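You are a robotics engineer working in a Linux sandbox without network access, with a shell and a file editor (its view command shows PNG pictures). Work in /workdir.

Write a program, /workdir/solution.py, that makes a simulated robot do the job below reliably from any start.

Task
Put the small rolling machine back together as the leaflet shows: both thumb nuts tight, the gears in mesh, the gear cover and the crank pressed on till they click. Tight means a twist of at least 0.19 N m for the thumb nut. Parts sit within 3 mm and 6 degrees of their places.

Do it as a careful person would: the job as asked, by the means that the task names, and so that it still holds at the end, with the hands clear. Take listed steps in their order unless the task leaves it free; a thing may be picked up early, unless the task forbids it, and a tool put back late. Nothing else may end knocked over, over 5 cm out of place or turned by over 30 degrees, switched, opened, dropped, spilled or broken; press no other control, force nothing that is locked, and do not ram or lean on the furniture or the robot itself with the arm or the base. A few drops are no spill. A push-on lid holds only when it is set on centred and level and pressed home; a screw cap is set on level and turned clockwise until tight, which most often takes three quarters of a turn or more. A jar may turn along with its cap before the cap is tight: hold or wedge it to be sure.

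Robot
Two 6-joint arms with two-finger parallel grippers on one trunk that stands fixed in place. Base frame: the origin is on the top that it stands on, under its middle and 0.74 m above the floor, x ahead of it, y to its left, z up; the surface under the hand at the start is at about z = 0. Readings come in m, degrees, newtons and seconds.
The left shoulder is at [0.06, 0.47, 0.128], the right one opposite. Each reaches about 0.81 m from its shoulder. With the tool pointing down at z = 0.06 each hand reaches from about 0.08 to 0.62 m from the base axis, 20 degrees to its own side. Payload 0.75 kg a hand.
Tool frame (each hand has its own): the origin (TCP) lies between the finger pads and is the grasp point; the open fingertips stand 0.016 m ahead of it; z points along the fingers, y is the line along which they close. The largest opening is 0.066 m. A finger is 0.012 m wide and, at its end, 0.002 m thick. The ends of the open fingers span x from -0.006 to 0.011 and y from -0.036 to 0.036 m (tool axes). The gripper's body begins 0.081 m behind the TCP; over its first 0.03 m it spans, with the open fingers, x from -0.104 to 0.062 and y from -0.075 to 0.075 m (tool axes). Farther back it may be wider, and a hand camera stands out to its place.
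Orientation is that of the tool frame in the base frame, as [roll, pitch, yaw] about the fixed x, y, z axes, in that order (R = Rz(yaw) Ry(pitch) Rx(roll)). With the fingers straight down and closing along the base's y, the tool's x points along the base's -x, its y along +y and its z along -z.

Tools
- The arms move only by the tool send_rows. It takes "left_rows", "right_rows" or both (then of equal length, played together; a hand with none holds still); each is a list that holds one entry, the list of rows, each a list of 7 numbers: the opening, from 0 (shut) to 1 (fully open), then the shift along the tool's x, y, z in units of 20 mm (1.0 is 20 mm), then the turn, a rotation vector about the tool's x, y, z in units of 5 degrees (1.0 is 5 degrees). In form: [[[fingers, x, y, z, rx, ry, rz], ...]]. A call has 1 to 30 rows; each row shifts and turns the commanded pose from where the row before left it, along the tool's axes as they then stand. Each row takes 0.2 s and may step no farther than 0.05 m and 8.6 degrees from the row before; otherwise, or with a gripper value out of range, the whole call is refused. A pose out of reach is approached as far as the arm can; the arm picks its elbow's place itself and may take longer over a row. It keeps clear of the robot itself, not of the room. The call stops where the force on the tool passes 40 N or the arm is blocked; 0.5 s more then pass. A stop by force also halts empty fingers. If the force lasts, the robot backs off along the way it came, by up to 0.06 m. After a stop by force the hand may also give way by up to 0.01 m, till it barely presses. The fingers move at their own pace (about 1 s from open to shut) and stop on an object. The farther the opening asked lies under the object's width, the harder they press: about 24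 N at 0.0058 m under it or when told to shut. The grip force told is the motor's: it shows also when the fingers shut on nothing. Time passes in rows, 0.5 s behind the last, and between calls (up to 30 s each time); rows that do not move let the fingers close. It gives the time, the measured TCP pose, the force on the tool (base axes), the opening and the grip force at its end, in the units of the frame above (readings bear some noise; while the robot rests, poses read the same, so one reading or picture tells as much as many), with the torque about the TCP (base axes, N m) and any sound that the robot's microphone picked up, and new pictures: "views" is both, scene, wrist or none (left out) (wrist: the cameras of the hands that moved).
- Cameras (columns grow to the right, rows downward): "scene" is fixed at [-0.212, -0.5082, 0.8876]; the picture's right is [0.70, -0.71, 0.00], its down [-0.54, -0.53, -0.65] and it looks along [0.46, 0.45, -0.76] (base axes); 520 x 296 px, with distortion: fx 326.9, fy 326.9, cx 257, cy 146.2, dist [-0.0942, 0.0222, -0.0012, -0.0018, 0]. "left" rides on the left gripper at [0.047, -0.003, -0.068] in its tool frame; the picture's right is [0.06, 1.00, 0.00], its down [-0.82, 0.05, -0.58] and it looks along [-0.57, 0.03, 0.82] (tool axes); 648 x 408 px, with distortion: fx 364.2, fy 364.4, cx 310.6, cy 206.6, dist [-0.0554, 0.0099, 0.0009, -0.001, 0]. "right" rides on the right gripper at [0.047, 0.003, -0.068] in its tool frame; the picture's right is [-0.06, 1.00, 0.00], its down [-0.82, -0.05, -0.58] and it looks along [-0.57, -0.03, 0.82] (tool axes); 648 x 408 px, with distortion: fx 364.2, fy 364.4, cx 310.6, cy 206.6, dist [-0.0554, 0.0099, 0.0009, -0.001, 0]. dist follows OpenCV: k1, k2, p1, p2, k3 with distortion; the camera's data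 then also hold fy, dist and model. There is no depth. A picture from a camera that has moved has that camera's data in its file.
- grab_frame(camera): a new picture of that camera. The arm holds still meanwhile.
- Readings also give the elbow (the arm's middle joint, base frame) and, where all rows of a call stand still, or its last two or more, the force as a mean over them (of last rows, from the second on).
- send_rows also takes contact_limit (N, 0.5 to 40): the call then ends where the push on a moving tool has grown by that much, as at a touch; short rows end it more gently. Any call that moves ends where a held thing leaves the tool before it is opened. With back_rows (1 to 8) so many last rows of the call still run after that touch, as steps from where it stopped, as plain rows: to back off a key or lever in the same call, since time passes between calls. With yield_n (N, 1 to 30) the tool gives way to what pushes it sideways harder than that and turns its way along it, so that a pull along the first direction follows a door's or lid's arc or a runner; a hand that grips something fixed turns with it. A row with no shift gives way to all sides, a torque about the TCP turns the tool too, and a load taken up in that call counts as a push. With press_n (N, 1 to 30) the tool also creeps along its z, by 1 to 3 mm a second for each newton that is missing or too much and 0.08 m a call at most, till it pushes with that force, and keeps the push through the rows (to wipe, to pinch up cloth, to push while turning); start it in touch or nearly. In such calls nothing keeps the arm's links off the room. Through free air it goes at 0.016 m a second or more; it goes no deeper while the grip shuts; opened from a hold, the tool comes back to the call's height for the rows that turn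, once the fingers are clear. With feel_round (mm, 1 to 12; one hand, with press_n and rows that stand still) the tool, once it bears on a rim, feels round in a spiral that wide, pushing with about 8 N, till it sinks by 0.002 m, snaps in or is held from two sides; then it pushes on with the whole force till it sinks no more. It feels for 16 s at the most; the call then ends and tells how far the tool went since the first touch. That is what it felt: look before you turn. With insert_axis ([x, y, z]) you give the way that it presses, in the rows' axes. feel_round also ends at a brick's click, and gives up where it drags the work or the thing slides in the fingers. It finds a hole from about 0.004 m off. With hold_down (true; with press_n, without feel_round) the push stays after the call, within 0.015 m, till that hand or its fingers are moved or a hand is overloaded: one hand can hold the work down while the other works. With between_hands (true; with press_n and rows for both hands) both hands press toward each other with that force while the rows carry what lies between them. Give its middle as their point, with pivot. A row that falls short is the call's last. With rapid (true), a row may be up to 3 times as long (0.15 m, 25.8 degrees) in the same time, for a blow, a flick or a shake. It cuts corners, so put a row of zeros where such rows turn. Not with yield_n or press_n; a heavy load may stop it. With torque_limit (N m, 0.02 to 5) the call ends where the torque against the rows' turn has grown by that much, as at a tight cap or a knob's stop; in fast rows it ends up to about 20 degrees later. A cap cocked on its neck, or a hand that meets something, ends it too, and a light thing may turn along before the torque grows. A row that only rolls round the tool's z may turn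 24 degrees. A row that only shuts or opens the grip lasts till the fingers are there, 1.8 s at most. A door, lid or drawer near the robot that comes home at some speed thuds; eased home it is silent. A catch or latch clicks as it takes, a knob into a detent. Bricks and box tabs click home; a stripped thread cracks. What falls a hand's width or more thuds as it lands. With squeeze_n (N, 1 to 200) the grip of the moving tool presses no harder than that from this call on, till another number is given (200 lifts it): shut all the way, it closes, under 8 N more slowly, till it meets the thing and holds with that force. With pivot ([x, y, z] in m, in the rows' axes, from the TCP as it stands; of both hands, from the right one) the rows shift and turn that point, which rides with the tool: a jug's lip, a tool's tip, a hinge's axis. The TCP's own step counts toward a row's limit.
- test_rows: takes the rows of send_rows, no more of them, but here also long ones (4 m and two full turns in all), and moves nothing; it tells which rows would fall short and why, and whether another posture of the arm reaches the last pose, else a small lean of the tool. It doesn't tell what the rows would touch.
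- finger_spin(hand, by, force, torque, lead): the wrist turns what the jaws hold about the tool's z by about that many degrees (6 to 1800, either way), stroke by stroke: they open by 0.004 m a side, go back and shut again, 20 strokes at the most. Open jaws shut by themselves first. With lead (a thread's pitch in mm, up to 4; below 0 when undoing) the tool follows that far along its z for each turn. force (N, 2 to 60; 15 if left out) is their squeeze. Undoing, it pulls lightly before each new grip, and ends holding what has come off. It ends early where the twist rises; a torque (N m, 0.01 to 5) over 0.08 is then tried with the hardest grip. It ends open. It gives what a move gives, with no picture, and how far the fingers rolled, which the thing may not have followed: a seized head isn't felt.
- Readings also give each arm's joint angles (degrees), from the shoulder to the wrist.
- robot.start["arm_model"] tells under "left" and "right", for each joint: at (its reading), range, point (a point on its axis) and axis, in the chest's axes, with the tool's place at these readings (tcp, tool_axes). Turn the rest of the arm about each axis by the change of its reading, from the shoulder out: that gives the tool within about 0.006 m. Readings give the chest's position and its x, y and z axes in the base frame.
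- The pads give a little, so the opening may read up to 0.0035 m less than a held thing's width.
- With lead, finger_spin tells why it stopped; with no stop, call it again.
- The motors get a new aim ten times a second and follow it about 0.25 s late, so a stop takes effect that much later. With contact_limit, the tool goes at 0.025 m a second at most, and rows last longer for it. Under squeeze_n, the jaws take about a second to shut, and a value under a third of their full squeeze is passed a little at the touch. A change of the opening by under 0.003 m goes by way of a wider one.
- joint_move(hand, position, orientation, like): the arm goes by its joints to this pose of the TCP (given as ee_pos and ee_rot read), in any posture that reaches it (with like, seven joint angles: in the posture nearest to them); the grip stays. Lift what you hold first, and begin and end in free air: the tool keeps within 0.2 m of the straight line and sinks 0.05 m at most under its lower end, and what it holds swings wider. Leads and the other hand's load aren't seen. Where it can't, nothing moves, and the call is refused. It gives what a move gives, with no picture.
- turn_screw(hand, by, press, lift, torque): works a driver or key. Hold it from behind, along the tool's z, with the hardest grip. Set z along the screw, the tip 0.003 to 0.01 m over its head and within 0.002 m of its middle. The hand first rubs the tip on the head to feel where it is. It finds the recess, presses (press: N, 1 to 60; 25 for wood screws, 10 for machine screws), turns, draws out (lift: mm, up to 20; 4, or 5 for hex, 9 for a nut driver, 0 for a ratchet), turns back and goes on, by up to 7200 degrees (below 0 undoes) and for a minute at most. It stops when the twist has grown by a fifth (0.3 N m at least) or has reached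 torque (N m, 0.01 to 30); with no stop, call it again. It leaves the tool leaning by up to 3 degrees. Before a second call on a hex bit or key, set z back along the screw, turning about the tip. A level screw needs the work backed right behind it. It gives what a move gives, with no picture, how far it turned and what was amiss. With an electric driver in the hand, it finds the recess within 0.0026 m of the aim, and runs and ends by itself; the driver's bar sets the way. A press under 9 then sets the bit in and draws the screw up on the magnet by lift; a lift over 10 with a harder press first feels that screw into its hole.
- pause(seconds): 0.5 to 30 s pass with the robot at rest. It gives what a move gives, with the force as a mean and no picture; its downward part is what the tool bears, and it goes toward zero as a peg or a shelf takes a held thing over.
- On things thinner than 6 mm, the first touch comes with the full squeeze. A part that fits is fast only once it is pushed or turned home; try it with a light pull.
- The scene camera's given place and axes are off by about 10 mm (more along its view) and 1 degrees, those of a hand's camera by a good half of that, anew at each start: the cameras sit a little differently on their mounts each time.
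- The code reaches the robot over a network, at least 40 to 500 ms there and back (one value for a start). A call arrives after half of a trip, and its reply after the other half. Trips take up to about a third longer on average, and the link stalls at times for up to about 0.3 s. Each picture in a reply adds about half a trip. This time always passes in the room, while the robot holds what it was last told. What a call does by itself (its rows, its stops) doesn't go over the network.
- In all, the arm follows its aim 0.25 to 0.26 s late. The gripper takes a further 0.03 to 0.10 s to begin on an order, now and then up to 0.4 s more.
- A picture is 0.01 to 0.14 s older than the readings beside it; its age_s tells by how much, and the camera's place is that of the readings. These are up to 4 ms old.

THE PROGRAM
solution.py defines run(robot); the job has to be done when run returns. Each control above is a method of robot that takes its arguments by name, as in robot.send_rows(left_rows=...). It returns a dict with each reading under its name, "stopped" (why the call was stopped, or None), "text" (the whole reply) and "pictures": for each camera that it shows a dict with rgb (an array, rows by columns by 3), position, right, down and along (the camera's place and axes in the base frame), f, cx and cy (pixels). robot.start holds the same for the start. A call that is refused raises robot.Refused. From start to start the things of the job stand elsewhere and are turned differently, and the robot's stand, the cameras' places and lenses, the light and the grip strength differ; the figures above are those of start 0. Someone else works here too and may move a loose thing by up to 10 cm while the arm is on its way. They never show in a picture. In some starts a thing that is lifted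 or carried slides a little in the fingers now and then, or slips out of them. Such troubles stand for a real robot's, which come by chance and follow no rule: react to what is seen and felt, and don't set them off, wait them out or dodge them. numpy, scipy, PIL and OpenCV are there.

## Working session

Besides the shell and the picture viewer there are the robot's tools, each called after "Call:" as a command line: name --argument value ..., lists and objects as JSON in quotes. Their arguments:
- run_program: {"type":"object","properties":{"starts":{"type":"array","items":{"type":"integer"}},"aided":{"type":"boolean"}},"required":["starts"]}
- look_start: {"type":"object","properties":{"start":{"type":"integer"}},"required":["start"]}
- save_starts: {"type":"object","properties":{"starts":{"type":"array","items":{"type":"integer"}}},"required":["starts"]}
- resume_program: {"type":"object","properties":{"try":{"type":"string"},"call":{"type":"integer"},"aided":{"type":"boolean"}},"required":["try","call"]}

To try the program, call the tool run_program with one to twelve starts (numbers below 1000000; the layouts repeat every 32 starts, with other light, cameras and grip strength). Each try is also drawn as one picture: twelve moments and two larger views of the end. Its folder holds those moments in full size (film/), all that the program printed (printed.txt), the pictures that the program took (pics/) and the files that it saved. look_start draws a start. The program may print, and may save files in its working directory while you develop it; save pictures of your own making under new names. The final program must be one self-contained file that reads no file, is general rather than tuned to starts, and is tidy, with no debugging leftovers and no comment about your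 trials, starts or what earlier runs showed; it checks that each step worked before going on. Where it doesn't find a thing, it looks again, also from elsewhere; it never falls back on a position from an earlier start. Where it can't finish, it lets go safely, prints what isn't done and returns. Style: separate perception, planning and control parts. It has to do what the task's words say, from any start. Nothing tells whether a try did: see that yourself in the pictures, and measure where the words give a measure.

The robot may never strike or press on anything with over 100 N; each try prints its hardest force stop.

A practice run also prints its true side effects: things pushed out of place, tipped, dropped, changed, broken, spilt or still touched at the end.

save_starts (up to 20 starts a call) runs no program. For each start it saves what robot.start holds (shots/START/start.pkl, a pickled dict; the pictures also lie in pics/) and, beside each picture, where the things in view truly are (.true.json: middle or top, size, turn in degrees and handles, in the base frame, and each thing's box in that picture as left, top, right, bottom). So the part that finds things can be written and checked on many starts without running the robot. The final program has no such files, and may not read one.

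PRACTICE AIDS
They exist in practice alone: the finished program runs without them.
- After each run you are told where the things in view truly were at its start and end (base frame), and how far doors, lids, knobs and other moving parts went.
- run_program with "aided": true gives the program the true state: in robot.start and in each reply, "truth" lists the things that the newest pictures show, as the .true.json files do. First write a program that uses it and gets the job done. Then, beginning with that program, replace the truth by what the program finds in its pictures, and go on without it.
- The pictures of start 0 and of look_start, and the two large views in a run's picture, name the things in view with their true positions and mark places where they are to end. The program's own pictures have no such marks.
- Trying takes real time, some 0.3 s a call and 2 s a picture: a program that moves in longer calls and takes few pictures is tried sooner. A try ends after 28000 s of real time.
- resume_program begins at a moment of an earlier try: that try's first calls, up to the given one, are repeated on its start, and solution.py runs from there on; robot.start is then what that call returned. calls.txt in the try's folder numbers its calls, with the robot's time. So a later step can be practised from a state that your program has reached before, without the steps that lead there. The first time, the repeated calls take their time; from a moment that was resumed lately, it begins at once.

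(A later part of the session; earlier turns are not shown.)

```bash
cd /workdir && cat src/a_base.py src/c_kit.py
```

```text
"""Put the small rolling machine together.

The file has four parts: geometry and the models of robot and kit, perception,
planning, and control with the steps of the leaflet.  Lengths are in metres,
angles in radians, and poses are 4 x 4 matrices.
"""
import copy
import itertools
import re
from dataclasses import dataclass
from functools import cached_property, lru_cache

import cv2
import numpy as np
from scipy.spatial import cKDTree
from scipy.spatial.transform import Rotation

MM = 1e-3
DEG = np.pi / 180
X, Y, Z = np.eye(3)


class Trouble(Exception):
    """A step did not work out."""


# ---------------------------------------------------------------------------
# Geometry
# ---------------------------------------------------------------------------

def rot(vector):
    return cv2.Rodrigues(np.asarray(vector, float))[0]


def rotvec(R):
    return Rotation.from_matrix(R).as_rotvec()


def pose(R=np.eye(3), p=(0, 0, 0)):
    T = np.eye(4)
    T[:3, :3] = R
    T[:3, 3] = p
    return T


def shift(x=0.0, y=0.0, z=0.0):
    return pose(p=(x, y, z))


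def upright(p, yaw=0.0):
    return pose(rot(yaw * Z), p)


def twist(x):
    return pose(rot(x[3:6]), x[:3])


def untwist(T):
    return np.r_[T[:3, 3], rotvec(T[:3, :3])]


def inv(T):
    return pose(T[:3, :3].T, -T[:3, :3].T @ T[:3, 3])


def apply(T, points):
    return np.asarray(points) @ T[:3, :3].T + T[:3, 3]


def norm(v):
    return np.linalg.norm(v, axis=-1)


def unit(v):
    return v / (norm(v)[..., None] + 1e-12)


def wrap(angle, period=2 * np.pi):
    return (angle + period / 2) % period - period / 2


def yaw_of(T):
    return np.arctan2(T[1, 0] - T[0, 1], T[0, 0] + T[1, 1])


def arc(cosine):
    return np.arccos(np.clip(cosine, -1, 1))


def lean_of(T):
    return arc(T[2, 2])


def flat(T):
    """The upright pose on the table under a pose."""
    return upright(T[:3, 3] * [1, 1, 0], yaw_of(T))


def yaw_to(v):
    return np.arctan2(v[1], v[0])


def blend(A, B, t):
    """The pose a fraction t of the way from A to B."""
    R = A[:3, :3] @ rot(t * rotvec(A[:3, :3].T @ B[:3, :3]))
    return pose(R, A[:3, 3] + t * (B[:3, 3] - A[:3, 3]))


def level_fit(model, seen):
    """The pose on the table that best carries points in x and y onto others."""
    a, b = (points @ [1, 1j] for points in (model, seen))
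    turn = np.angle(np.vdot(a - a.mean(), b - b.mean()))
    origin = b.mean() - np.exp(1j * turn) * a.mean()
    return upright((origin.real, origin.imag, 0), turn)


def sigmas(*values):
    """Three lengths in mm and three angles in degrees, as a twist."""
    return np.array(values, float) * np.repeat([MM, DEG], 3)


# ---------------------------------------------------------------------------
# The arm's kinematics
# ---------------------------------------------------------------------------

class Chain:
    """One arm: the pose that its joints read, and the pose that it truly has."""

    ELBOW = np.array([0.0594, 0.0, 0.3])
    FOREARM = 0.3
    HAND = 0.1995
    LOW = np.array([-150, -70, 24, -120, 12, -168]) * DEG
    HIGH = np.array([150, 66, 168, 120, 121, 168]) * DEG

    def __init__(self, side, shoulder):
        self.sign = 1 if side == "left" else -1
        self.shoulder = np.array(shoulder, float)
        self.offsets = np.zeros(6)
        self.sag = np.zeros(3)

    def links(self, q):
        """The tool's pose, and the axis of each joint with a point on it."""
        s = self.sign
        waist = rot(-s * q[0] * Z)
        upper = waist @ rot(q[1] * Y)
        fore = upper @ rot(q[2] * Y)
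        roll = fore @ rot(-s * q[3] * Z)
        hand = roll @ rot(q[4] * Y) @ rot(-s * q[5] * Z)
        elbow = self.shoulder + upper @ self.ELBOW
        wrist = elbow + self.FOREARM * fore[:, 2]
        axes = np.array([-s * Z, waist[:, 1], waist[:, 1], -s * fore[:, 2], roll[:, 1], -s * hand[:, 2]])
        points = np.array([self.shoulder, self.shoulder, elbow, wrist, wrist, wrist])
        return pose(hand, wrist + self.HAND * hand[:, 2]), axes, points

    def forward(self, q):
        return self.links(q)[0]

    def inverse(self, T):
        """Joints for a pose, elbow up and wrist bent down; None beyond the arm's length."""
        s = self.sign
        w = T[:3, 3] - self.HAND * T[:3, 2] - self.shoulder
        upper, far = norm(self.ELBOW), norm(w)
        if not 0.05 < far < upper + self.FOREARM:
            return None
        knee = np.arctan2(self.ELBOW[0], self.ELBOW[2])
        inner = np.arccos((upper ** 2 + far ** 2 - self.FOREARM ** 2) / (2 * upper * far))
        bend = np.arccos((far ** 2 - upper ** 2 - self.FOREARM ** 2) / (2 * upper * self.FOREARM))
        heading = np.arctan2(w[1], w[0])
        lift = np.arctan2(norm(w[:2]), w[2]) - inner - knee
        M = (rot(heading * Z) @ rot((lift + bend + knee) * Y)).T @ T[:3, :3]
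        return np.array([-s * heading, lift, bend + knee, -s * np.arctan2(M[1, 2], M[0, 2]),
                         lean_of(M), -s * np.arctan2(M[2, 1], -M[2, 0])])

    def jacobian(self, q, point=None):
        T, axes, points = self.links(q)
        point = T[:3, 3] if point is None else point
        return np.vstack([np.cross(axes, point - points).T, axes.T])

    @staticmethod
    def levers(q):
        """How far out the upper arm, the forearm and the hand point."""
        upper, fore = np.sin(q[1] + 0.2), np.sin(q[1] + q[2])
        return upper, fore, fore * np.cos(q[4]) + np.cos(q[1] + q[2]) * np.sin(q[4]) * np.cos(q[3])

    def slack(self, q, offsets=None, sag=None):
        """How far each joint truly stands from its reading."""
        slack = np.array(self.offsets if offsets is None else offsets)
        sag = self.sag if sag is None else sag
        upper, fore, hand = self.levers(q)
        slack[[1, 2, 4]] += sag * [upper + 0.6 * fore, fore - 1, hand]
        return slack

    def true_pose(self, q):
        return self.forward(q + self.slack(q))

    def joints_for(self, T):
        """The readings at which the tool truly has this pose; None if out of reach."""
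        true = self.inverse(T)
        if true is None:
            return None
        q = true - self.slack(true - self.offsets)
        return q if np.all(q > self.LOW) and np.all(q < self.HIGH) else None


# The kit, in mm.  Each part has its origin in its lowest face and z up; the
# machine's frame is that of the housing, with x toward the long roller.
DECK, ROD_TOP, PLATE_SEAT = 26, 156, 136
ROD_X, SLOT_X, ROLLER_X = 54, 32, 13
STUB, BARREL_TOP = 11, 120.5
TOOTH = 36 * DEG


def housing_shape():
    shape = Shape("end housing", 2.0).frame(66, 33, DECK, pitch=4).box(66, 33, 0, DECK)
    shape.ring(6.45, DECK, ROLLER_X, 1).ring(4.4, DECK, -ROLLER_X, 1)
    for side in (-1, 1):
        shape.frame(3.4, 10.45, DECK, side * SLOT_X, 1, 3).cylinder(3, DECK, ROD_TOP, side * ROD_X)
        shape.flank(2.95, DECK + 8, 138, side * ROD_X, 5).ring(2.5, ROD_TOP, side * ROD_X)
    return shape


def roller_shape(name, length):
    shape = Shape(name, period=0).cylinder(4, 0, length - 1.5).cylinder(12.5, STUB + 0.5, BARREL_TOP - 0.5)
    shape.ring(12.05, BARREL_TOP).ring(12.5, STUB + 0.5).flank(12.5, STUB + 3, BARREL_TOP - 2, pitch=4)
    shape.ring(2.5, length).flank(4, BARREL_TOP + 2, length - 2, pitch=2).below().flank(4, 1.5, STUB - 1)
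    return shape


def wiper_shape():
    shape = Shape("blue wiper", 1.5, np.pi, True).box(2.55, 10.05, 0, 120).frame(2.55, 10.05, 120).frame(2.55, 10.05, 0)
    for x, y in itertools.product((-2.55, 2.55), (-10.05, 10.05)):
        shape.line((x, y, 0), (x, y, 120), pitch=4)
    return shape


def plate_shape():
    shape = Shape("side plate", 1.5, np.pi, True).box(66, 27, 0, 6).frame(66, 27, 6, pitch=3.5)
    for side in (-1, 1):
        shape.ring(7.4, 6, side * ROLLER_X).ring(3.6, 6, side * ROD_X)
    return shape


def gear_shape():
    shape = Shape("brass gear", 1.1, TOOTH, True).ring(4.38, 10, sign=1).cylinder(14.5, 0, 10)
    flank = np.array([[9.25, 2.95, 10], [9.56, 1.7, 10], [12.5, 1.53, 10], [14.9, 0.67, 10]])
    for k in range(10):
        tooth = np.vstack([flank, flank[::-1] * [1, -1, 1]]) @ rot(-k * TOOTH * Z)
        for a, b in zip(tooth, tooth[1:]):
            shape.line(a, b, pitch=0.8)
    return shape


def cover_shape():
    shape = Shape("gear cover", 1.3, np.pi).box(34, 21, 0, 26).frame(34, 21, 26, pitch=2.5)
    underside = shape.ring(4.8, 26, ROLLER_X, 1).ring(4.8, 26, -ROLLER_X, 1).below()
    underside.frame(34, 21, 0, pitch=2.5).frame(31, 18, 0, sign=-1, pitch=2.5)
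    for x, y in itertools.product((-34, 34), (-21, 21)):
        underside.line((x, y, 0), (x, y, 26), pitch=2.5)
    return shape


def crank_shape():
    shape = Shape("crank", 1.3).cylinder(8.4, 0, 18).ring(8.6, 18).flank(8.35, 2, 16)
    shape.cylinder(8.7, 4, 35, 65).ring(8.7, 34.3, 65).flank(8.85, 12, 32, 65, 2).box(32, 6.5, 0, 4, 40)
    shape.line((9, 6.55, 4), (56, 6.55, 4), pitch=2).line((9, -6.55, 4), (56, -6.55, 4), pitch=2)
    shape.below().ring(8.4, 0).line((9, 6.55, 0), (71, 6.55, 0), pitch=2).line((9, -6.55, 0), (71, -6.55, 0), pitch=2)
    return shape


HOUSING, WIPER, PLATE = housing_shape(), wiper_shape(), plate_shape()
GEAR, COVER, CRANK = gear_shape(), cover_shape(), crank_shape()
LONG_ROLLER, SHORT_ROLLER = roller_shape("long roller", 168), roller_shape("short roller", 152)
TUBE = Shape("spacer tube", 1.2, 0, True).cylinder(6.4, 0, 110).ring(6.45, 110).ring(3.64, 110, sign=1)
TUBE.ring(6.5, 0).flank(6.5, 2, 108, pitch=4)
BUSH = Shape("nylon bush", 1.3, 0).cylinder(10.4, 6.2, 14).cylinder(7, 0, 6.2).ring(10.43, 14).ring(10.43, 6.25)
BUSH.ring(4.35, 14, sign=1).below().ring(7, 0).ring(4.35, 0, sign=-1).flank(10.4, 6.7, 13.5).flank(7, 0.5, 5.5)
NUT = Shape("thumb nut", 1.3, 0).cylinder(12.6, 7.4, 16.6).cylinder(7, 0, 7.4).ring(12.44, 17).ring(12.74, 7.4)
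NUT.ring(3.54, 17, sign=1).below().ring(7, 0).ring(3.5, 0, sign=-1).flank(12.6, 8, 16).flank(7, 0.5, 6.5)

# The tall parts wait in a rack, the others on the table or on a low rest.
RACKED = [(LONG_ROLLER, (-60, 35, 9)), (SHORT_ROLLER, (0, 35, 9)), (TUBE, (60, 35, 20)),
          (WIPER, (-60, -35, 6)), (WIPER, (0, -35, 6)), (TUBE, (60, -35, 20))]
LOOSE = {HOUSING: 1, PLATE: 1, COVER: 1, CRANK: 1, GEAR: 2, BUSH: 2, NUT: 2}
PLATE_REST = 12 * MM
REST = Shape("rest").box(6, 40, 0, 11, 34).box(6, 40, 0, 11, -34)
RACK = Shape("rack").box(90, 65, 0, 20).box(3, 3, 20, 40, 60, 35).box(3, 3, 20, 40, 60, -35)
MAST = Shape("mast").cylinder(48, 0, 110).cylinder(40, 110, 450, -25)
FOOT = Shape("foot of an arm").cylinder(105, 0, 22).cylinder(65, 22, 55)
TURRET = Shape("what a hand is kept off at its own shoulder").cylinder(106, 0, 86).cylinder(50, 86, 160)
ARM_LINK = Shape("link of an arm").cylinder(55, -30, 330)
ARM_HAND = Shape("other hand").box(105, 90, -215, -60, -15).box(45, 75, -60, 25)
LEAFLET_HEIGHT, LEAFLET_LEAN = 0.265, 0.44

# The logarithms of red to green, of blue to green, and of brightness to that of the table.
TABLE_TINT = np.array([0.14, -0.83])
TINTS = {LONG_ROLLER: (0, -0.4, -0.4), SHORT_ROLLER: (0, -0.4, -0.4), WIPER: (-0.8, 0.5, -1.1), TUBE: (-0.2, -0.3, -2),
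         PLATE: (-0.2, -0.1, 0.55), BUSH: (-0.15, -0.2, 0.7), NUT: (-0.15, -0.15, 0.35), GEAR: (0.25, -1.9, -0.6),
         COVER: (-2.1, 0, -0.3), CRANK: (-0.7, -0.1, -0.2)}

# The turns from upright in which a fallen part can come to rest, by how many grips it takes to undo them.
FALLS = {LONG_ROLLER: [90 * Y], SHORT_ROLLER: [90 * Y], TUBE: [90 * Y], WIPER: [90 * Y, 90 * X], GEAR: [90 * Y],
         BUSH: [61 * Y, 90 * Y, 180 * Y], NUT: [53 * Y, 90 * Y, 180 * Y], COVER: [90 * Y, 180 * Y, 90 * X],
         CRANK: [90 * X, -90 * X]}


def laid(shape, R):
    """The pose of a shape that is turned like this and lies on the table, with its middle over the origin."""
    return pose(R, np.r_[-(R @ shape.bounds.mean(0))[:2], -(shape.corners @ R[2]).min()])


def resting(shape):
    """The ways in which a thing may rest on the table, upright first."""
    return [laid(shape, rot(turn * DEG)) for turn in [0 * Z] + FALLS.get(shape, [])]


def laid_out(shape):
    """How a loose part rests at the start."""
    return shift(z=PLATE_REST * (shape is PLATE))


def nearest_rest(thing):
    """(angle, index, pose): the way of resting that a thing is nearest to, and the like-looking pose that matches it."""
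    T = thing.pose
    if thing.shape.period == 0:
        T = T @ upright((0, 0, 0), yaw_to(-T[2]))
    return min(((arc((T @ turn)[2, :3] @ rest[2, :3]), index, T @ turn) for turn in thing.shape.symmetries
                for index, rest in enumerate(resting(thing.shape))), key=lambda option: round(option[0], 6))


def settled(thing, tolerance=4 * DEG):
    """A measured thing, put level and on the table if it nearly is."""
    angle, index, T = nearest_rest(thing)
    if angle < tolerance:
        up = T[:3, :3] @ resting(thing.shape)[index][2, :3]
        T = pose(p=thing.middle) @ pose(rot(angle * unit(np.cross(up, Z)))) @ pose(p=-thing.middle) @ T
    lowest = Thing(thing.shape, T).heights[0]
    return Thing(thing.shape, shift(z=-lowest * (lowest < 3.5 * MM)) @ T)


def is_tall(shape):
    return shape.bounds[1, 2] > 0.1


@dataclass(frozen=True, eq=False)
class Pinch:
    """A place on a part's axis at which the fingers can hold it; lengths in mm."""
    width: float             # between the fingers
    middle: float            # height of what they hold
    tips: float              # the fingertips stay above this height on a part that is set down upright
    turns: tuple = (0 * Z,)  # in degrees, from a tool that closes along the part's y
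    pads: tuple = (1,)       # places across the pads, along the tool's x


PINCHES = {
    LONG_ROLLER: [Pinch(25, 104, 97)], SHORT_ROLLER: [Pinch(25, 104, 97)], TUBE: [Pinch(12, 93, 86)],
    WIPER: [Pinch(20, 103, 96, pads=(4, 0)), Pinch(5, 103, 96, (90 * Z,))], PLATE: [Pinch(54, 2, -5)],
    BUSH: [Pinch(20, 10, 7.7)], NUT: [Pinch(24, 12, 8.5)], GEAR: [Pinch(28.5, 5, 2.3)],
    COVER: [Pinch(42, 13, 9), Pinch(26, 13, 9, (90 * X, -90 * X))],
    CRANK: [Pinch(16.8, 9, 4, (0 * Z, 180 * Z)), Pinch(16.8, 15, 5.5, (90 * Z, -90 * Z))],
}


@dataclass(eq=False)
class Berth:
    """A pose of a part, which it enters and leaves straight up and down over so much height."""
    pose: np.ndarray
    rise: float = 30 * MM
    falls: tuple = (0,)      # heights from which the part may be left to slide into it


@dataclass(frozen=True)
class Step:
    """Where a part goes in the machine; the heights are those of its foot, in mm."""
    shape: Shape
    x: float
    gates: tuple             # where it has to find its way onto or into something
    seat: float              # where it ends

    @property
    def rest(self):
        """Where it comes to rest when it is set on; a nut then stands on its thread."""
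        return self.seat + THREAD * (self.shape is NUT)

    @property
    def clicks(self):
        return self.shape in (COVER, CRANK)

    def place(self, yaw=0.0):
        """The part's pose in the machine when it has been set on."""
        return upright((self.x * MM, 0, self.rest * MM), yaw)

    def berth(self, machine, yaw):
        """A tube may be left to slide down the rest of its rod."""
        return Berth(machine.pose @ self.place(yaw), self.rise, (0, 0.03, 0.06) if self.shape is TUBE else (0,))

    @property
    def rise(self):
        """From there up to where it is free of the machine, in m."""
        return (max(self.gates[0], LONG_TOP * (self.shape is COVER)) + 8 - self.rest) * MM


LONG_TOP, SHORT_TOP, ROD_LEDGE, PLATE_TOP, GEAR_TOP, THREAD = 183, 167, 140, 142, 160, 7
STEPS = [
    Step(LONG_ROLLER, ROLLER_X, (DECK,), DECK - STUB), Step(SHORT_ROLLER, -ROLLER_X, (DECK,), DECK - STUB),
    Step(WIPER, SLOT_X, (DECK,), 14), Step(WIPER, -SLOT_X, (DECK,), 14),
    Step(TUBE, ROD_X, (ROD_TOP, ROD_LEDGE), DECK), Step(TUBE, -ROD_X, (ROD_TOP, ROD_LEDGE), DECK),
    Step(PLATE, 0, (LONG_TOP, SHORT_TOP, ROD_TOP, ROD_LEDGE), PLATE_SEAT),
    Step(BUSH, ROLLER_X, (LONG_TOP, PLATE_TOP), PLATE_SEAT), Step(BUSH, -ROLLER_X, (SHORT_TOP, PLATE_TOP), PLATE_SEAT),
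    Step(NUT, ROD_X, (ROD_TOP,), PLATE_TOP), Step(NUT, -ROD_X, (ROD_TOP,), PLATE_TOP),
    Step(GEAR, ROLLER_X, (LONG_TOP,), 150), Step(GEAR, -ROLLER_X, (SHORT_TOP, GEAR_TOP), 150),
    Step(COVER, 0, (GEAR_TOP,), PLATE_TOP), Step(CRANK, ROLLER_X, (LONG_TOP,), 168),
]


@lru_cache(None)
def machine_shape(done, without=None):
    """The machine after so many steps, if need be without the part of one of them."""
    shape = Shape("machine").join(HOUSING, 0, 0, done < 7)
    for step in STEPS[:done]:
        if step is not without:
            shape.join(step.shape, step.x, step.seat, done >= 7 and step.shape not in (GEAR, WIPER, TUBE))
    for side in (-1, 1):
        shape.flank(2.9, 143, ROD_TOP - 1, side * ROD_X, 2)
        if done >= 7:
            shape.ring(2.5, ROD_TOP, side * ROD_X)
    return shape
```

```bash
cd /workdir && cat src/j_crew.py src/k_fetch.py
```

```text
# ---------------------------------------------------------------------------
# Control: both arms at the bench, moving about and looking
# ---------------------------------------------------------------------------

class Crew:
    """The two arms, of which one works at a time while the other stands aside."""

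    def __init__(self, robot):
        self.left, self.right = self.arms = Arm(robot, "left"), Arm(robot, "right")
        self.bench = Bench([arm.chain.shoulder for arm in self.arms])
        self.active = None

    def other(self, arm):
        return self.right if arm is self.left else self.left

    def nearest(self, point):
        """The arm with an empty hand that is nearest to a point."""
        return min(self.arms, key=lambda arm: norm(arm.chain.shoulder - point) + 9 * bool(arm.load))

    @staticmethod
    def parked(arm):
        return arm.joints_for(tool_frame([0.32, 0.43 * arm.chain.sign, 0.28], -0.15 * arm.chain.sign))

    def space(self, arm, *skip, hand=None):
        """The room that an arm has once the other one stands aside: as it is, or with this bare hand."""
        other = self.other(arm)
        aside = arm_points(other.chain, self.parked(other) if self.active is other else other.q)
        return Space(arm.chain, np.vstack([self.bench.points(*skip), aside]), self.bench.wall, self.bench.floor,
                     hand or hand_shape(round(arm.opening / MM)), None if hand else arm.load)

    def go(self, arm, q):
        if self.active is self.other(arm):
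            self.park(self.active)
        self.active = arm
        for _ in range(3):
            space = self.space(arm)
            route = space.route(arm.q, q, 14 * MM) or space.route(arm.q, q, 5 * MM)
            if route is None:
                raise Trouble("there is no free way for the %s arm" % arm.side)
            stopped = arm.follow(route)
            if not stopped:
                if not arm.aim_known and not arm.load and space.gap(q) > 15 * MM:
                    before = arm.q  #dev
                    arm.take_aim(q + arm.bias(q) - arm.drift)
                    say("retook aim", (before - q) / DEG, (arm.q - q) / DEG)  #dev
                return
            say("go stopped", stopped)  #dev
            arm.move(shift(z=0.02) @ arm.tool)
        raise Trouble("the %s arm is held up: %s" % (arm.side, stopped))

    def park(self, arm):
        self.go(arm, self.parked(arm))
        self.active = None

    def look(self, arm, target, distance, bearing=0.0, slant=0.3, screens=()):
        """A picture of a target; None if the arm has no view of it."""
        q = plan_view(self.space(arm), screens, arm.mount, target, distance, bearing, slant)
        if q is None:
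            return None
        self.go(arm, q)
        return arm.picture()

    def sweep(self, coverage, take_in, enough, most):
        """Take the views of a coverage in turn until enough has been seen, or so many were taken."""
        while most and coverage.views:
            gain, arm, q = coverage.next_view(self.active)
            if enough(gain):
                return
            if self.space(arm).gap(q) > 18 * MM:
                self.go(arm, q)
                picture = arm.picture()
                take_in(picture)
                coverage.add(picture, self.bench.things())
                say("sweep", arm.side, "%.3f" % gain)  #dev
                most -= 1

    def examine(self, hunch, known):
        """(support, thing) from close looks at what may be a lost thing."""
        arm, distance, pictures = self.nearest(hunch.middle), 0.16 + 0.9 * hunch.shape.size, []
        screens = [thing for thing in known if thing.distance(hunch.middle) < 0.15]
        for bearing, slant in ((0, 0.15), (1.3, 0.6), (-1.3, 0.6), (np.pi, 0.5), (0, 0.6)):
            if len(pictures) < 3:
                picture = self.look(arm, hunch.middle, distance, bearing, slant, screens) \
                    or self.look(self.other(arm), hunch.middle, distance, bearing, slant, screens)
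                pictures += [picture] if picture else []
        support, T = identify(pictures, hunch, known)
        say("EXAMINED", hunch.shape.name, len(pictures), "%.2f" % support, six(hunch.pose), six(T))  #dev
        return support, settled(Thing(hunch.shape, T))

    def look_for(self, shape, near, known, pictures=(), most=40):
        """Search the table for a thing, first round a likely place; the longer that takes, the less is asked."""
        cells, leads, examined = table_cells(), [], []

        def take_in(picture):
            leads.extend((fit.support, Thing(shape, fit.pose)) for fit in hunches(picture, shape, known))

        for picture in pictures:
            take_in(picture)
        for arm in self.arms:
            if not arm.load:
                arm.set_fingers(FULL_OPENING)
            arm.picture()
        coverage = Coverage(cells, np.exp(-norm((cells - near)[:, :2]) / 0.09), self.arms)
        for n in range(most):
            support, hunch = max(leads, key=lambda lead: lead[0], default=(0, None))
            if support > max(0.7 - 0.04 * n, 0.4) and len(examined) <= 1 + n // 2:
                examined.append(self.examine(hunch, known))
                leads[:] = [lead for lead in leads if norm(lead[1].middle - hunch.middle) > 0.025]
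            else:
                self.sweep(coverage, take_in, lambda _: False, 1)
            support, thing = max(examined, key=lambda result: result[0], default=(0, None))
            if support > max(0.71 - 0.012 * n, 0.52):
                return thing
        raise Trouble("the %s is lost" % shape.name)

    def find_machine(self):
        """The machine is not where it was: search for it from a safe height."""
        bench, machine = self.bench, self.bench.machine
        bench.floor = bench.FOG
        found = self.look_for(machine.shape, machine.middle, bench.things(machine))
        machine.pose, bench.floor = flat(found.pose), 0.0
        say("FOUND machine", six(machine.pose))  #dev


def table_cells():
    """Points all over the part of the table that the arms can work on."""
    cells = sheet_of(np.arange(-0.08, 0.56, 0.015), np.arange(-0.42, 0.7, 0.015)).reshape(-1, 3)
    return cells[norm(np.abs(cells) - [0.06, 0.47, 0]) > 0.11]


class Survey:
    """The first look round: calibrates both arms, finds the parts and maps the table."""

    VIEWS = (0.3, 0, 0.2), (0.3, 1.4, 0.5), (0.3, -1.4, 0.5), (0.3, 3.1, 0.4), (0.3, 0, 0.55), (0.27, 0, 0)

    def __init__(self, crew):
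        self.crew, self.bench = crew, crew.bench
        self.pictures = {arm: [] for arm in crew.arms}

    def run(self):
        crew = self.crew
        for arm in (crew.right, crew.left):
            arm.draw_in()
        crew.park(crew.right)
        for arm in crew.arms:
            self.find_mount(arm)
        self.calibrate(crew.left, HOUSING, np.array([0.24, 0.12, 0]))
        plate = self.find_landmark(crew.left, PLATE, np.array([0.34, -0.04, 0]), rough=False)
        self.align(plate, self.calibrate(crew.right, PLATE, plate[:3, 3]))
        self.take_stock()

    @staticmethod
    def find_mount(arm):
        shots = []
        for opening in (0.03, 0.008, FULL_OPENING):
            arm.set_fingers(opening)
            arm.picture()
            shots.append((Picture(arm.reply["pictures"][arm.side]), arm.opening))
        arm.mount = fit_mount(shots, arm.mount)

    def find_landmark(self, arm, shape, near, rough):
        """The pose of a large thing, looked for round a likely place."""
        cells, found = table_cells(), []

        def spread_of(thing):
            return rest_spread(shape, thing.pose, *((4, 10, 3) if rough else (2.5,)))

        def take_in(picture):
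            found.extend(sightings(Overhead(picture), shape, laid_out(shape), spread_of, least=0.75))

        self.crew.sweep(Coverage(cells, np.exp(-norm(cells - near) / 0.06), [arm]), take_in, lambda _: found, 12)
        if not found:
            raise Trouble("the %s was not found" % shape.name)
        return flat(found[0].pose) @ laid_out(shape)

    def calibrate(self, arm, shape, near):
        """Learn an arm's errors from views all round one thing; gives that thing's pose."""
        mount = arm.mount
        for attempt in range(3):
            arm.mount, arm.chain.offsets, arm.chain.sag = mount, np.zeros(6), np.zeros(3)
            calibration = Calibration(arm.chain, mount, self.find_landmark(arm, shape, near, rough=True))
            pictures = []
            for distance, bearing, slant in self.VIEWS:
                landmark = Thing(shape, calibration.landmark())
                picture = self.crew.look(arm, landmark.middle * [1, 1, 0.6], distance + 0.03 * (shape is PLATE),
                                         bearing + 0.6 * attempt, slant)
                if picture and calibration.take_in(picture, shape):
                    arm.mount = calibration.mount()
                    pictures.append(picture)
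            if calibration.agreeing >= 5 - (attempt > 0):
                self.pictures[arm] = pictures
                say("calibrated", arm.side, len(pictures), calibration.x[:9] / DEG, np.round(calibration.misses, 0))  #dev
                return calibration.landmark()
        raise Trouble("the %s arm could not be calibrated" % arm.side)

    def align(self, by_left, by_right):
        """Correct both waists so that the arms agree on where one thing lies."""
        left, right = (np.cross(Z, T[:3, 3] - arm.chain.shoulder)[:2] for arm, T in zip(self.crew.arms, (by_left, by_right)))
        turns = np.linalg.solve(np.c_[left, -right], (by_right - by_left)[:2, 3])
        say("align", turns / DEG, "yaw left", wrap(yaw_of(by_left) + turns[0] - yaw_of(by_right) - turns[1], np.pi) / DEG)  #dev
        if np.abs(turns).max() < 4.5 * DEG:
            for arm, turn in zip(self.crew.arms, turns):
                arm.chain.offsets = arm.chain.offsets - arm.chain.sign * turn * np.eye(6)[0]

    def take_stock(self):
        crew, bench = self.crew, self.bench
        search, pictures = Search(), []
        cells = table_cells()
        cells = np.vstack([cells, cells[(cells[:, 1] > 0.1) & (cells[:, 1] < 0.58) & (cells[:, 0] > 0.05)][::2] + 0.08 * Z])
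        coverage = Coverage(cells, np.ones(len(cells)), crew.arms)

        def take_in(picture):
            search.add(picture)
            pictures.append(picture)

        for arm, earlier in self.pictures.items():
            for picture in earlier:
                picture.pose = arm.chain.true_pose(picture.joints) @ arm.mount
                take_in(picture)
                coverage.add(picture, bench.things())
        crew.sweep(coverage, take_in, lambda gain: gain < 0.02 and not search.missing(), 24)
        found = search.found()
        if HOUSING in search.missing():
            raise Trouble("the housing was not found")
        bench.machine = next(thing for thing in found if thing.shape is HOUSING)
        bench.parts = [thing for thing in found if thing.shape is not HOUSING]
        bench.fixtures += [Thing(REST, shift(z=-PLATE_REST) @ part.pose) for part in found if part.shape is PLATE]
        for _ in range(4):
            if find_rack(crew, pictures, RACKED):
                break
            crew.sweep(coverage, take_in, lambda _: False, 3)
        else:
            raise Trouble("the rack was not found")
        for picture in pictures:
            bench.table.add(picture, bench.things())
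        bench.read_map()
        bench.floor = 0.0


def find_rack(crew, pictures, racked):
    """Find the rack by the parts in it and enter both; tells whether that worked."""
    bench = crew.bench
    for guess in rack_guesses(pictures, racked):
        things = [Thing(shape, guess @ pose(p=np.array(place) * MM)) for shape, place in racked]
        picture = crew.look(crew.left, apply(guess, 0.08 * Z), 0.32, slant=0.35)
        pictures += [picture] if picture else []
        seen = []
        for thing, (_, place) in zip(things, racked):
            others = [other for other in things if other is not thing] + [Thing(RACK, guess)]
            views = sorted(pictures, key=lambda view: -view.shows(thing.skin).mean())[:3]
            fit = max((locate(view, thing.shape, thing.pose, rest_spread(thing.shape, thing.pose, 5, 1), others)
                       for view in views), key=lambda fit: fit.support * min(fit.count, 80))
            if fit.support > 0.6:
                thing.pose = upright([*fit.pose[:2, 3], thing.pose[2, 3]], yaw_of(guess))
                seen.append((np.array(place[:2]) * MM, fit.pose[:2, 3]))
        say("rack", six(guess), len(seen))  #dev
        if len(seen) >= max(len(racked) - 1, 1):
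            bench.rack = Thing(RACK, level_fit(*map(np.array, zip(*seen))) if len(seen) > 2 else guess)
            for thing in things:
                thing.pose = upright(thing.pose[:3, 3], yaw_of(bench.rack.pose))
            bench.parts += things
            return True
    return False


# ---------------------------------------------------------------------------
# Control: fetching parts
# ---------------------------------------------------------------------------

class Fetcher:
    """Brings a part into the hand of an arm that can take it to its goal."""

    RELAY_COST = 1.5

    def __init__(self, crew):
        self.crew, self.bench = crew, crew.bench
        self.source, self.failed = None, {arm: [] for arm in crew.arms}

    def fetch(self, shape, goal, twins_goal):
        """Gives the arm that then holds the part."""
        doubts = 0
        for _ in range(14):
            if not any(part.shape is shape for part in self.bench.parts):
                self.find_again(shape, self.bench.machine.middle)
            parts = [part for part in self.bench.parts if part.shape is shape]
            cost, arm, part, relay = self.choose(parts, goal, twins_goal)
            if cost == np.inf:
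                if doubts == 2:
                    raise Trouble("no arm can bring the %s to its place" % shape.name)
                doubts += 1
                for part in parts:
                    self.sight(self.crew.nearest(part.middle), part)
            elif self.sight(arm, part) and self.take(arm, part, relay or goal):
                if relay is None:
                    return arm
                self.put_down(arm, relay)
        raise Trouble("the %s could not be picked up" % shape.name)

    def choose(self, parts, goal, twins_goal):
        """(cost, arm, part, relay) for the part that suits the goal best, with an eye to where its twin has to go."""
        plans = []
        for part in parts:
            cost, arm, relay = self.plan(part, goal)
            if twins_goal and is_tall(part.shape):
                cost += sum(min(self.plan(twin, twins_goal)[0], 50) for twin in parts if twin is not part)
            plans.append((cost, arm, part, relay))
        return min(plans, key=lambda plan: plan[0])

    def planner(self, arm, part):
        return GripPlanner(self.crew.space(arm, part), part.shape, self.failed[arm])

    def berth_of(self, part):
        """Where a part waits; it has to rise until it is off whatever goes through it."""
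        points, lowest = self.bench.machine.skin, part.heights[0]
        through = points[part.distance(points * [1, 1, 0] + part.middle * Z) < 0, 2]
        return Berth(part.pose, max(through.max(initial=0) + 8 * MM - lowest, 36 * MM if part.shape is TUBE else 30 * MM))

    def plan(self, part, goal):
        """(cost, arm, relay): who takes the part, and where it is laid down for a new grip, if it must be."""
        arms, source = self.crew.arms, self.berth_of(part)
        planners = [self.planner(arm, part) for arm in arms]
        plans = [(planner.plan(source, goal)[0], arm, None) for planner, arm in zip(planners, arms)]
        if min(plan[0] for plan in plans) > self.RELAY_COST + 1.5 + 3 * is_tall(part.shape):
            cost, giver, relay = plan_relay(planners, source, goal, self.bench.table.room(self.bench.things(part)))
            plans.append((cost + self.RELAY_COST, arms[giver], relay))
        say("plans", part.shape.name, ["%.1f" % plan[0] for plan in plans])  #dev
        return min(plans, key=lambda plan: plan[0])

    def sees(self, picture, part, spread):
        """Correct a part's pose by a picture; gives how well it shows the part there."""
        near = self.bench.near(part)
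        fit = locate(picture, part.shape, part.pose, spread, near)
        seen = Thing(part.shape, fit.pose)
        if fit.count < 16 or not is_new(seen, [twin for twin in near if twin.shape is part.shape]) \
                or fit.support < 0.75 and not has_its_tint(picture, seen):
            return 0
        if part.shape in (BUSH, NUT, GEAR) and part.heights[0] < 3 * MM:
            # The size of so small a thing tells less of its distance than the table does.
            sight = seen.middle - picture.pose[:3, 3]
            fit.pose[:3, 3] += 0.65 * (part.middle - seen.middle)[2] * sight / sight[2]
        if fit.support > 0.5:
            part.pose = fit.pose
        return fit.support

    def sight(self, arm, part):
        """Look at a part from near by; if it is not there, search for it and tell so."""
        shape, pictures, stands = part.shape, [], lean_of(part.pose) < 10 * DEG
        target = apply(part.pose, [0, 0, shape.bounds[1, 2] - 5 * MM]) if stands else part.middle
        farther = 0.03 * (shape is PLATE) if stands else 0.7 * shape.size
        arm.set_fingers(FULL_OPENING)
        for distance, bearing, across in ((0.15, 0, 5), (0.2, 1, 9), (0.2, -1, 9)):
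            picture = self.crew.look(arm, target, distance + farther, bearing + len(self.failed[arm]), 0.4, self.bench.near(part))
            if picture:
                spread = rest_spread(shape, part.pose, across, 1.5, 1.5 if is_tall(shape) and stands else 0.3, 0.8 * across)
                if self.sees(picture, part, spread) > 0.5:
                    return True
                pictures.append(picture)
        if pictures:
            say("MISSING", shape.name)  #dev
            self.bench.parts.remove(part)
            self.find_again(shape, part.middle, pictures)
        return not pictures

    def take(self, arm, part, goal):
        """Pick a part up; tells whether the arm then holds it."""
        self.source = self.berth_of(part)
        _, grip = self.planner(arm, part).plan(self.source, goal)
        if grip is None:
            return False
        part.pose = part.pose @ grip.symmetry
        if not self.close_on(arm, part, grip):
            self.failed[arm].append(part.pose @ grip.tool)
            return False
        T = part.pose @ grip.tool
        astray = untwist(inv(arm.tool) @ T) * [1, 0, 1, 0, 1, part.shape is CRANK]
        arm.load, arm.pinch = Thing(part.shape, twist(astray) @ inv(grip.tool)), grip.pinch
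        self.bench.parts.remove(part)
        arm.move(pose(p=self.source.rise * way_up(T)) @ arm.tool)
        arm.see_load(arm.picture(), fresh=True)
        return True

    def close_on(self, arm, part, grip):
        """Go to a grip and shut the fingers; tells whether the part is between them."""
        shape, width, T = part.shape, grip.pinch.width * MM, part.pose @ grip.tool
        above = pose(p=max(clearing(part, T), 0.025) * way_up(T))
        arm.set_fingers(width + SPARE)
        try:
            self.crew.go(arm, arm.joints_for(above @ T))
        except Trouble:
            say("NOTE", short_trace())  #dev
            return False
        if self.sees(arm.picture(), part, rest_spread(shape, part.pose, 1.4, 0.8, 0.3)) < (0.5 if attitude_cost(T) < 0.6 else 0.2):
            return False
        T = part.pose @ grip.tool
        if self.reach(arm, T):
            arm.set_fingers(0)
        say("pick", arm.side, shape.name, "tilt %.0f" % (np.arcsin(T[2, 0]) / DEG), "lean %.0f" % (lean_of(part.pose) / DEG), six(inv(T) @ arm.tool), "open", arm.opening, arm.reply[arm.side + "_grasp_force"], arm.force)  #dev
        if not -3.5 * MM < arm.opening - width < 2.5 * MM:
            arm.set_fingers(width + SPARE)
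            arm.move(above @ T)
            arm.aim_known = False
            return False
        return True

    @staticmethod
    def reach(arm, T):
        """Lower the open fingers to a pose; tells whether they got there."""
        near = pose(p=6 * MM * way_up(T)) @ T
        stopped = arm.move(near)
        arm.settle(near, 2 * MM, 2 * MM, DEG, PAD, 2)
        stopped = stopped or arm.move(T)
        arm.settle(T, 1.1 * MM, 0.9 * MM, 0.8 * DEG, PAD)
        return not stopped and norm(apply(arm.tool, PAD) - apply(T, PAD)) < 3.5 * MM

    def put_down(self, arm, berth):
        """Set the load on a berth, or else on the table wherever that can be done, and enter it as a part that waits."""
        shape, space = arm.load.shape, self.crew.space(arm, hand=hand_on(arm.pinch))
        room = self.bench.table.room(self.bench.things())
        rests = resting(shape)[::-1 if is_tall(shape) and shape is not TUBE else 1]
        others = (other for rest in rests for berths in table_berths(room, shape, rest, lambda T: softness(arm.chain, T))
                  for other in berths)
        for berth in itertools.chain([berth], others):
            for _, place in place_options(space, shape, inv(arm.load.pose), berth)[:1]:
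                return self.set_on(arm, place, berth.rise)
        raise Trouble("there is no place for the %s" % shape.name)

    def set_on(self, arm, place, rise):
        self.crew.go(arm, arm.joints_for(shift(z=rise) @ place @ inv(arm.load.pose)))
        arm.see_load(arm.picture())
        T = place @ inv(arm.load.pose)
        arm.move(shift(z=rise) @ T)
        arm.settle(shift(z=rise) @ T, point=arm.load.pose[:3, 3], up=3 * MM, tries=3)
        arm.move(shift(z=4 * MM) @ T)
        arm.settle(shift(z=4 * MM) @ T, MM, 1.5 * MM, point=arm.load.pose[:3, 3], tries=3)
        arm.move(shift(z=-MM) @ T, pace=0.003, free=False)
        part = settled(arm.let_go(), 10 * DEG)
        self.bench.parts.append(part)
        say("put", arm.side, part.shape.name, "tilt %.0f" % (np.arcsin(T[2, 0]) / DEG), "lean %.0f" % (lean_of(part.pose) / DEG), part.middle / MM)  #dev
        arm.move(shift(z=max(clearing(part, arm.tool), 0.025)) @ arm.tool)

    def find_again(self, shape, near, pictures=()):
        """Look for a part that has been moved or dropped, and enter it."""
        self.bench.parts.append(self.crew.look_for(shape, near, self.bench.things(), pictures))
        say("FOUND", shape.name, self.bench.parts[-1].middle / MM, "lean %.0f" % (lean_of(self.bench.parts[-1].pose) / DEG))  #dev
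```

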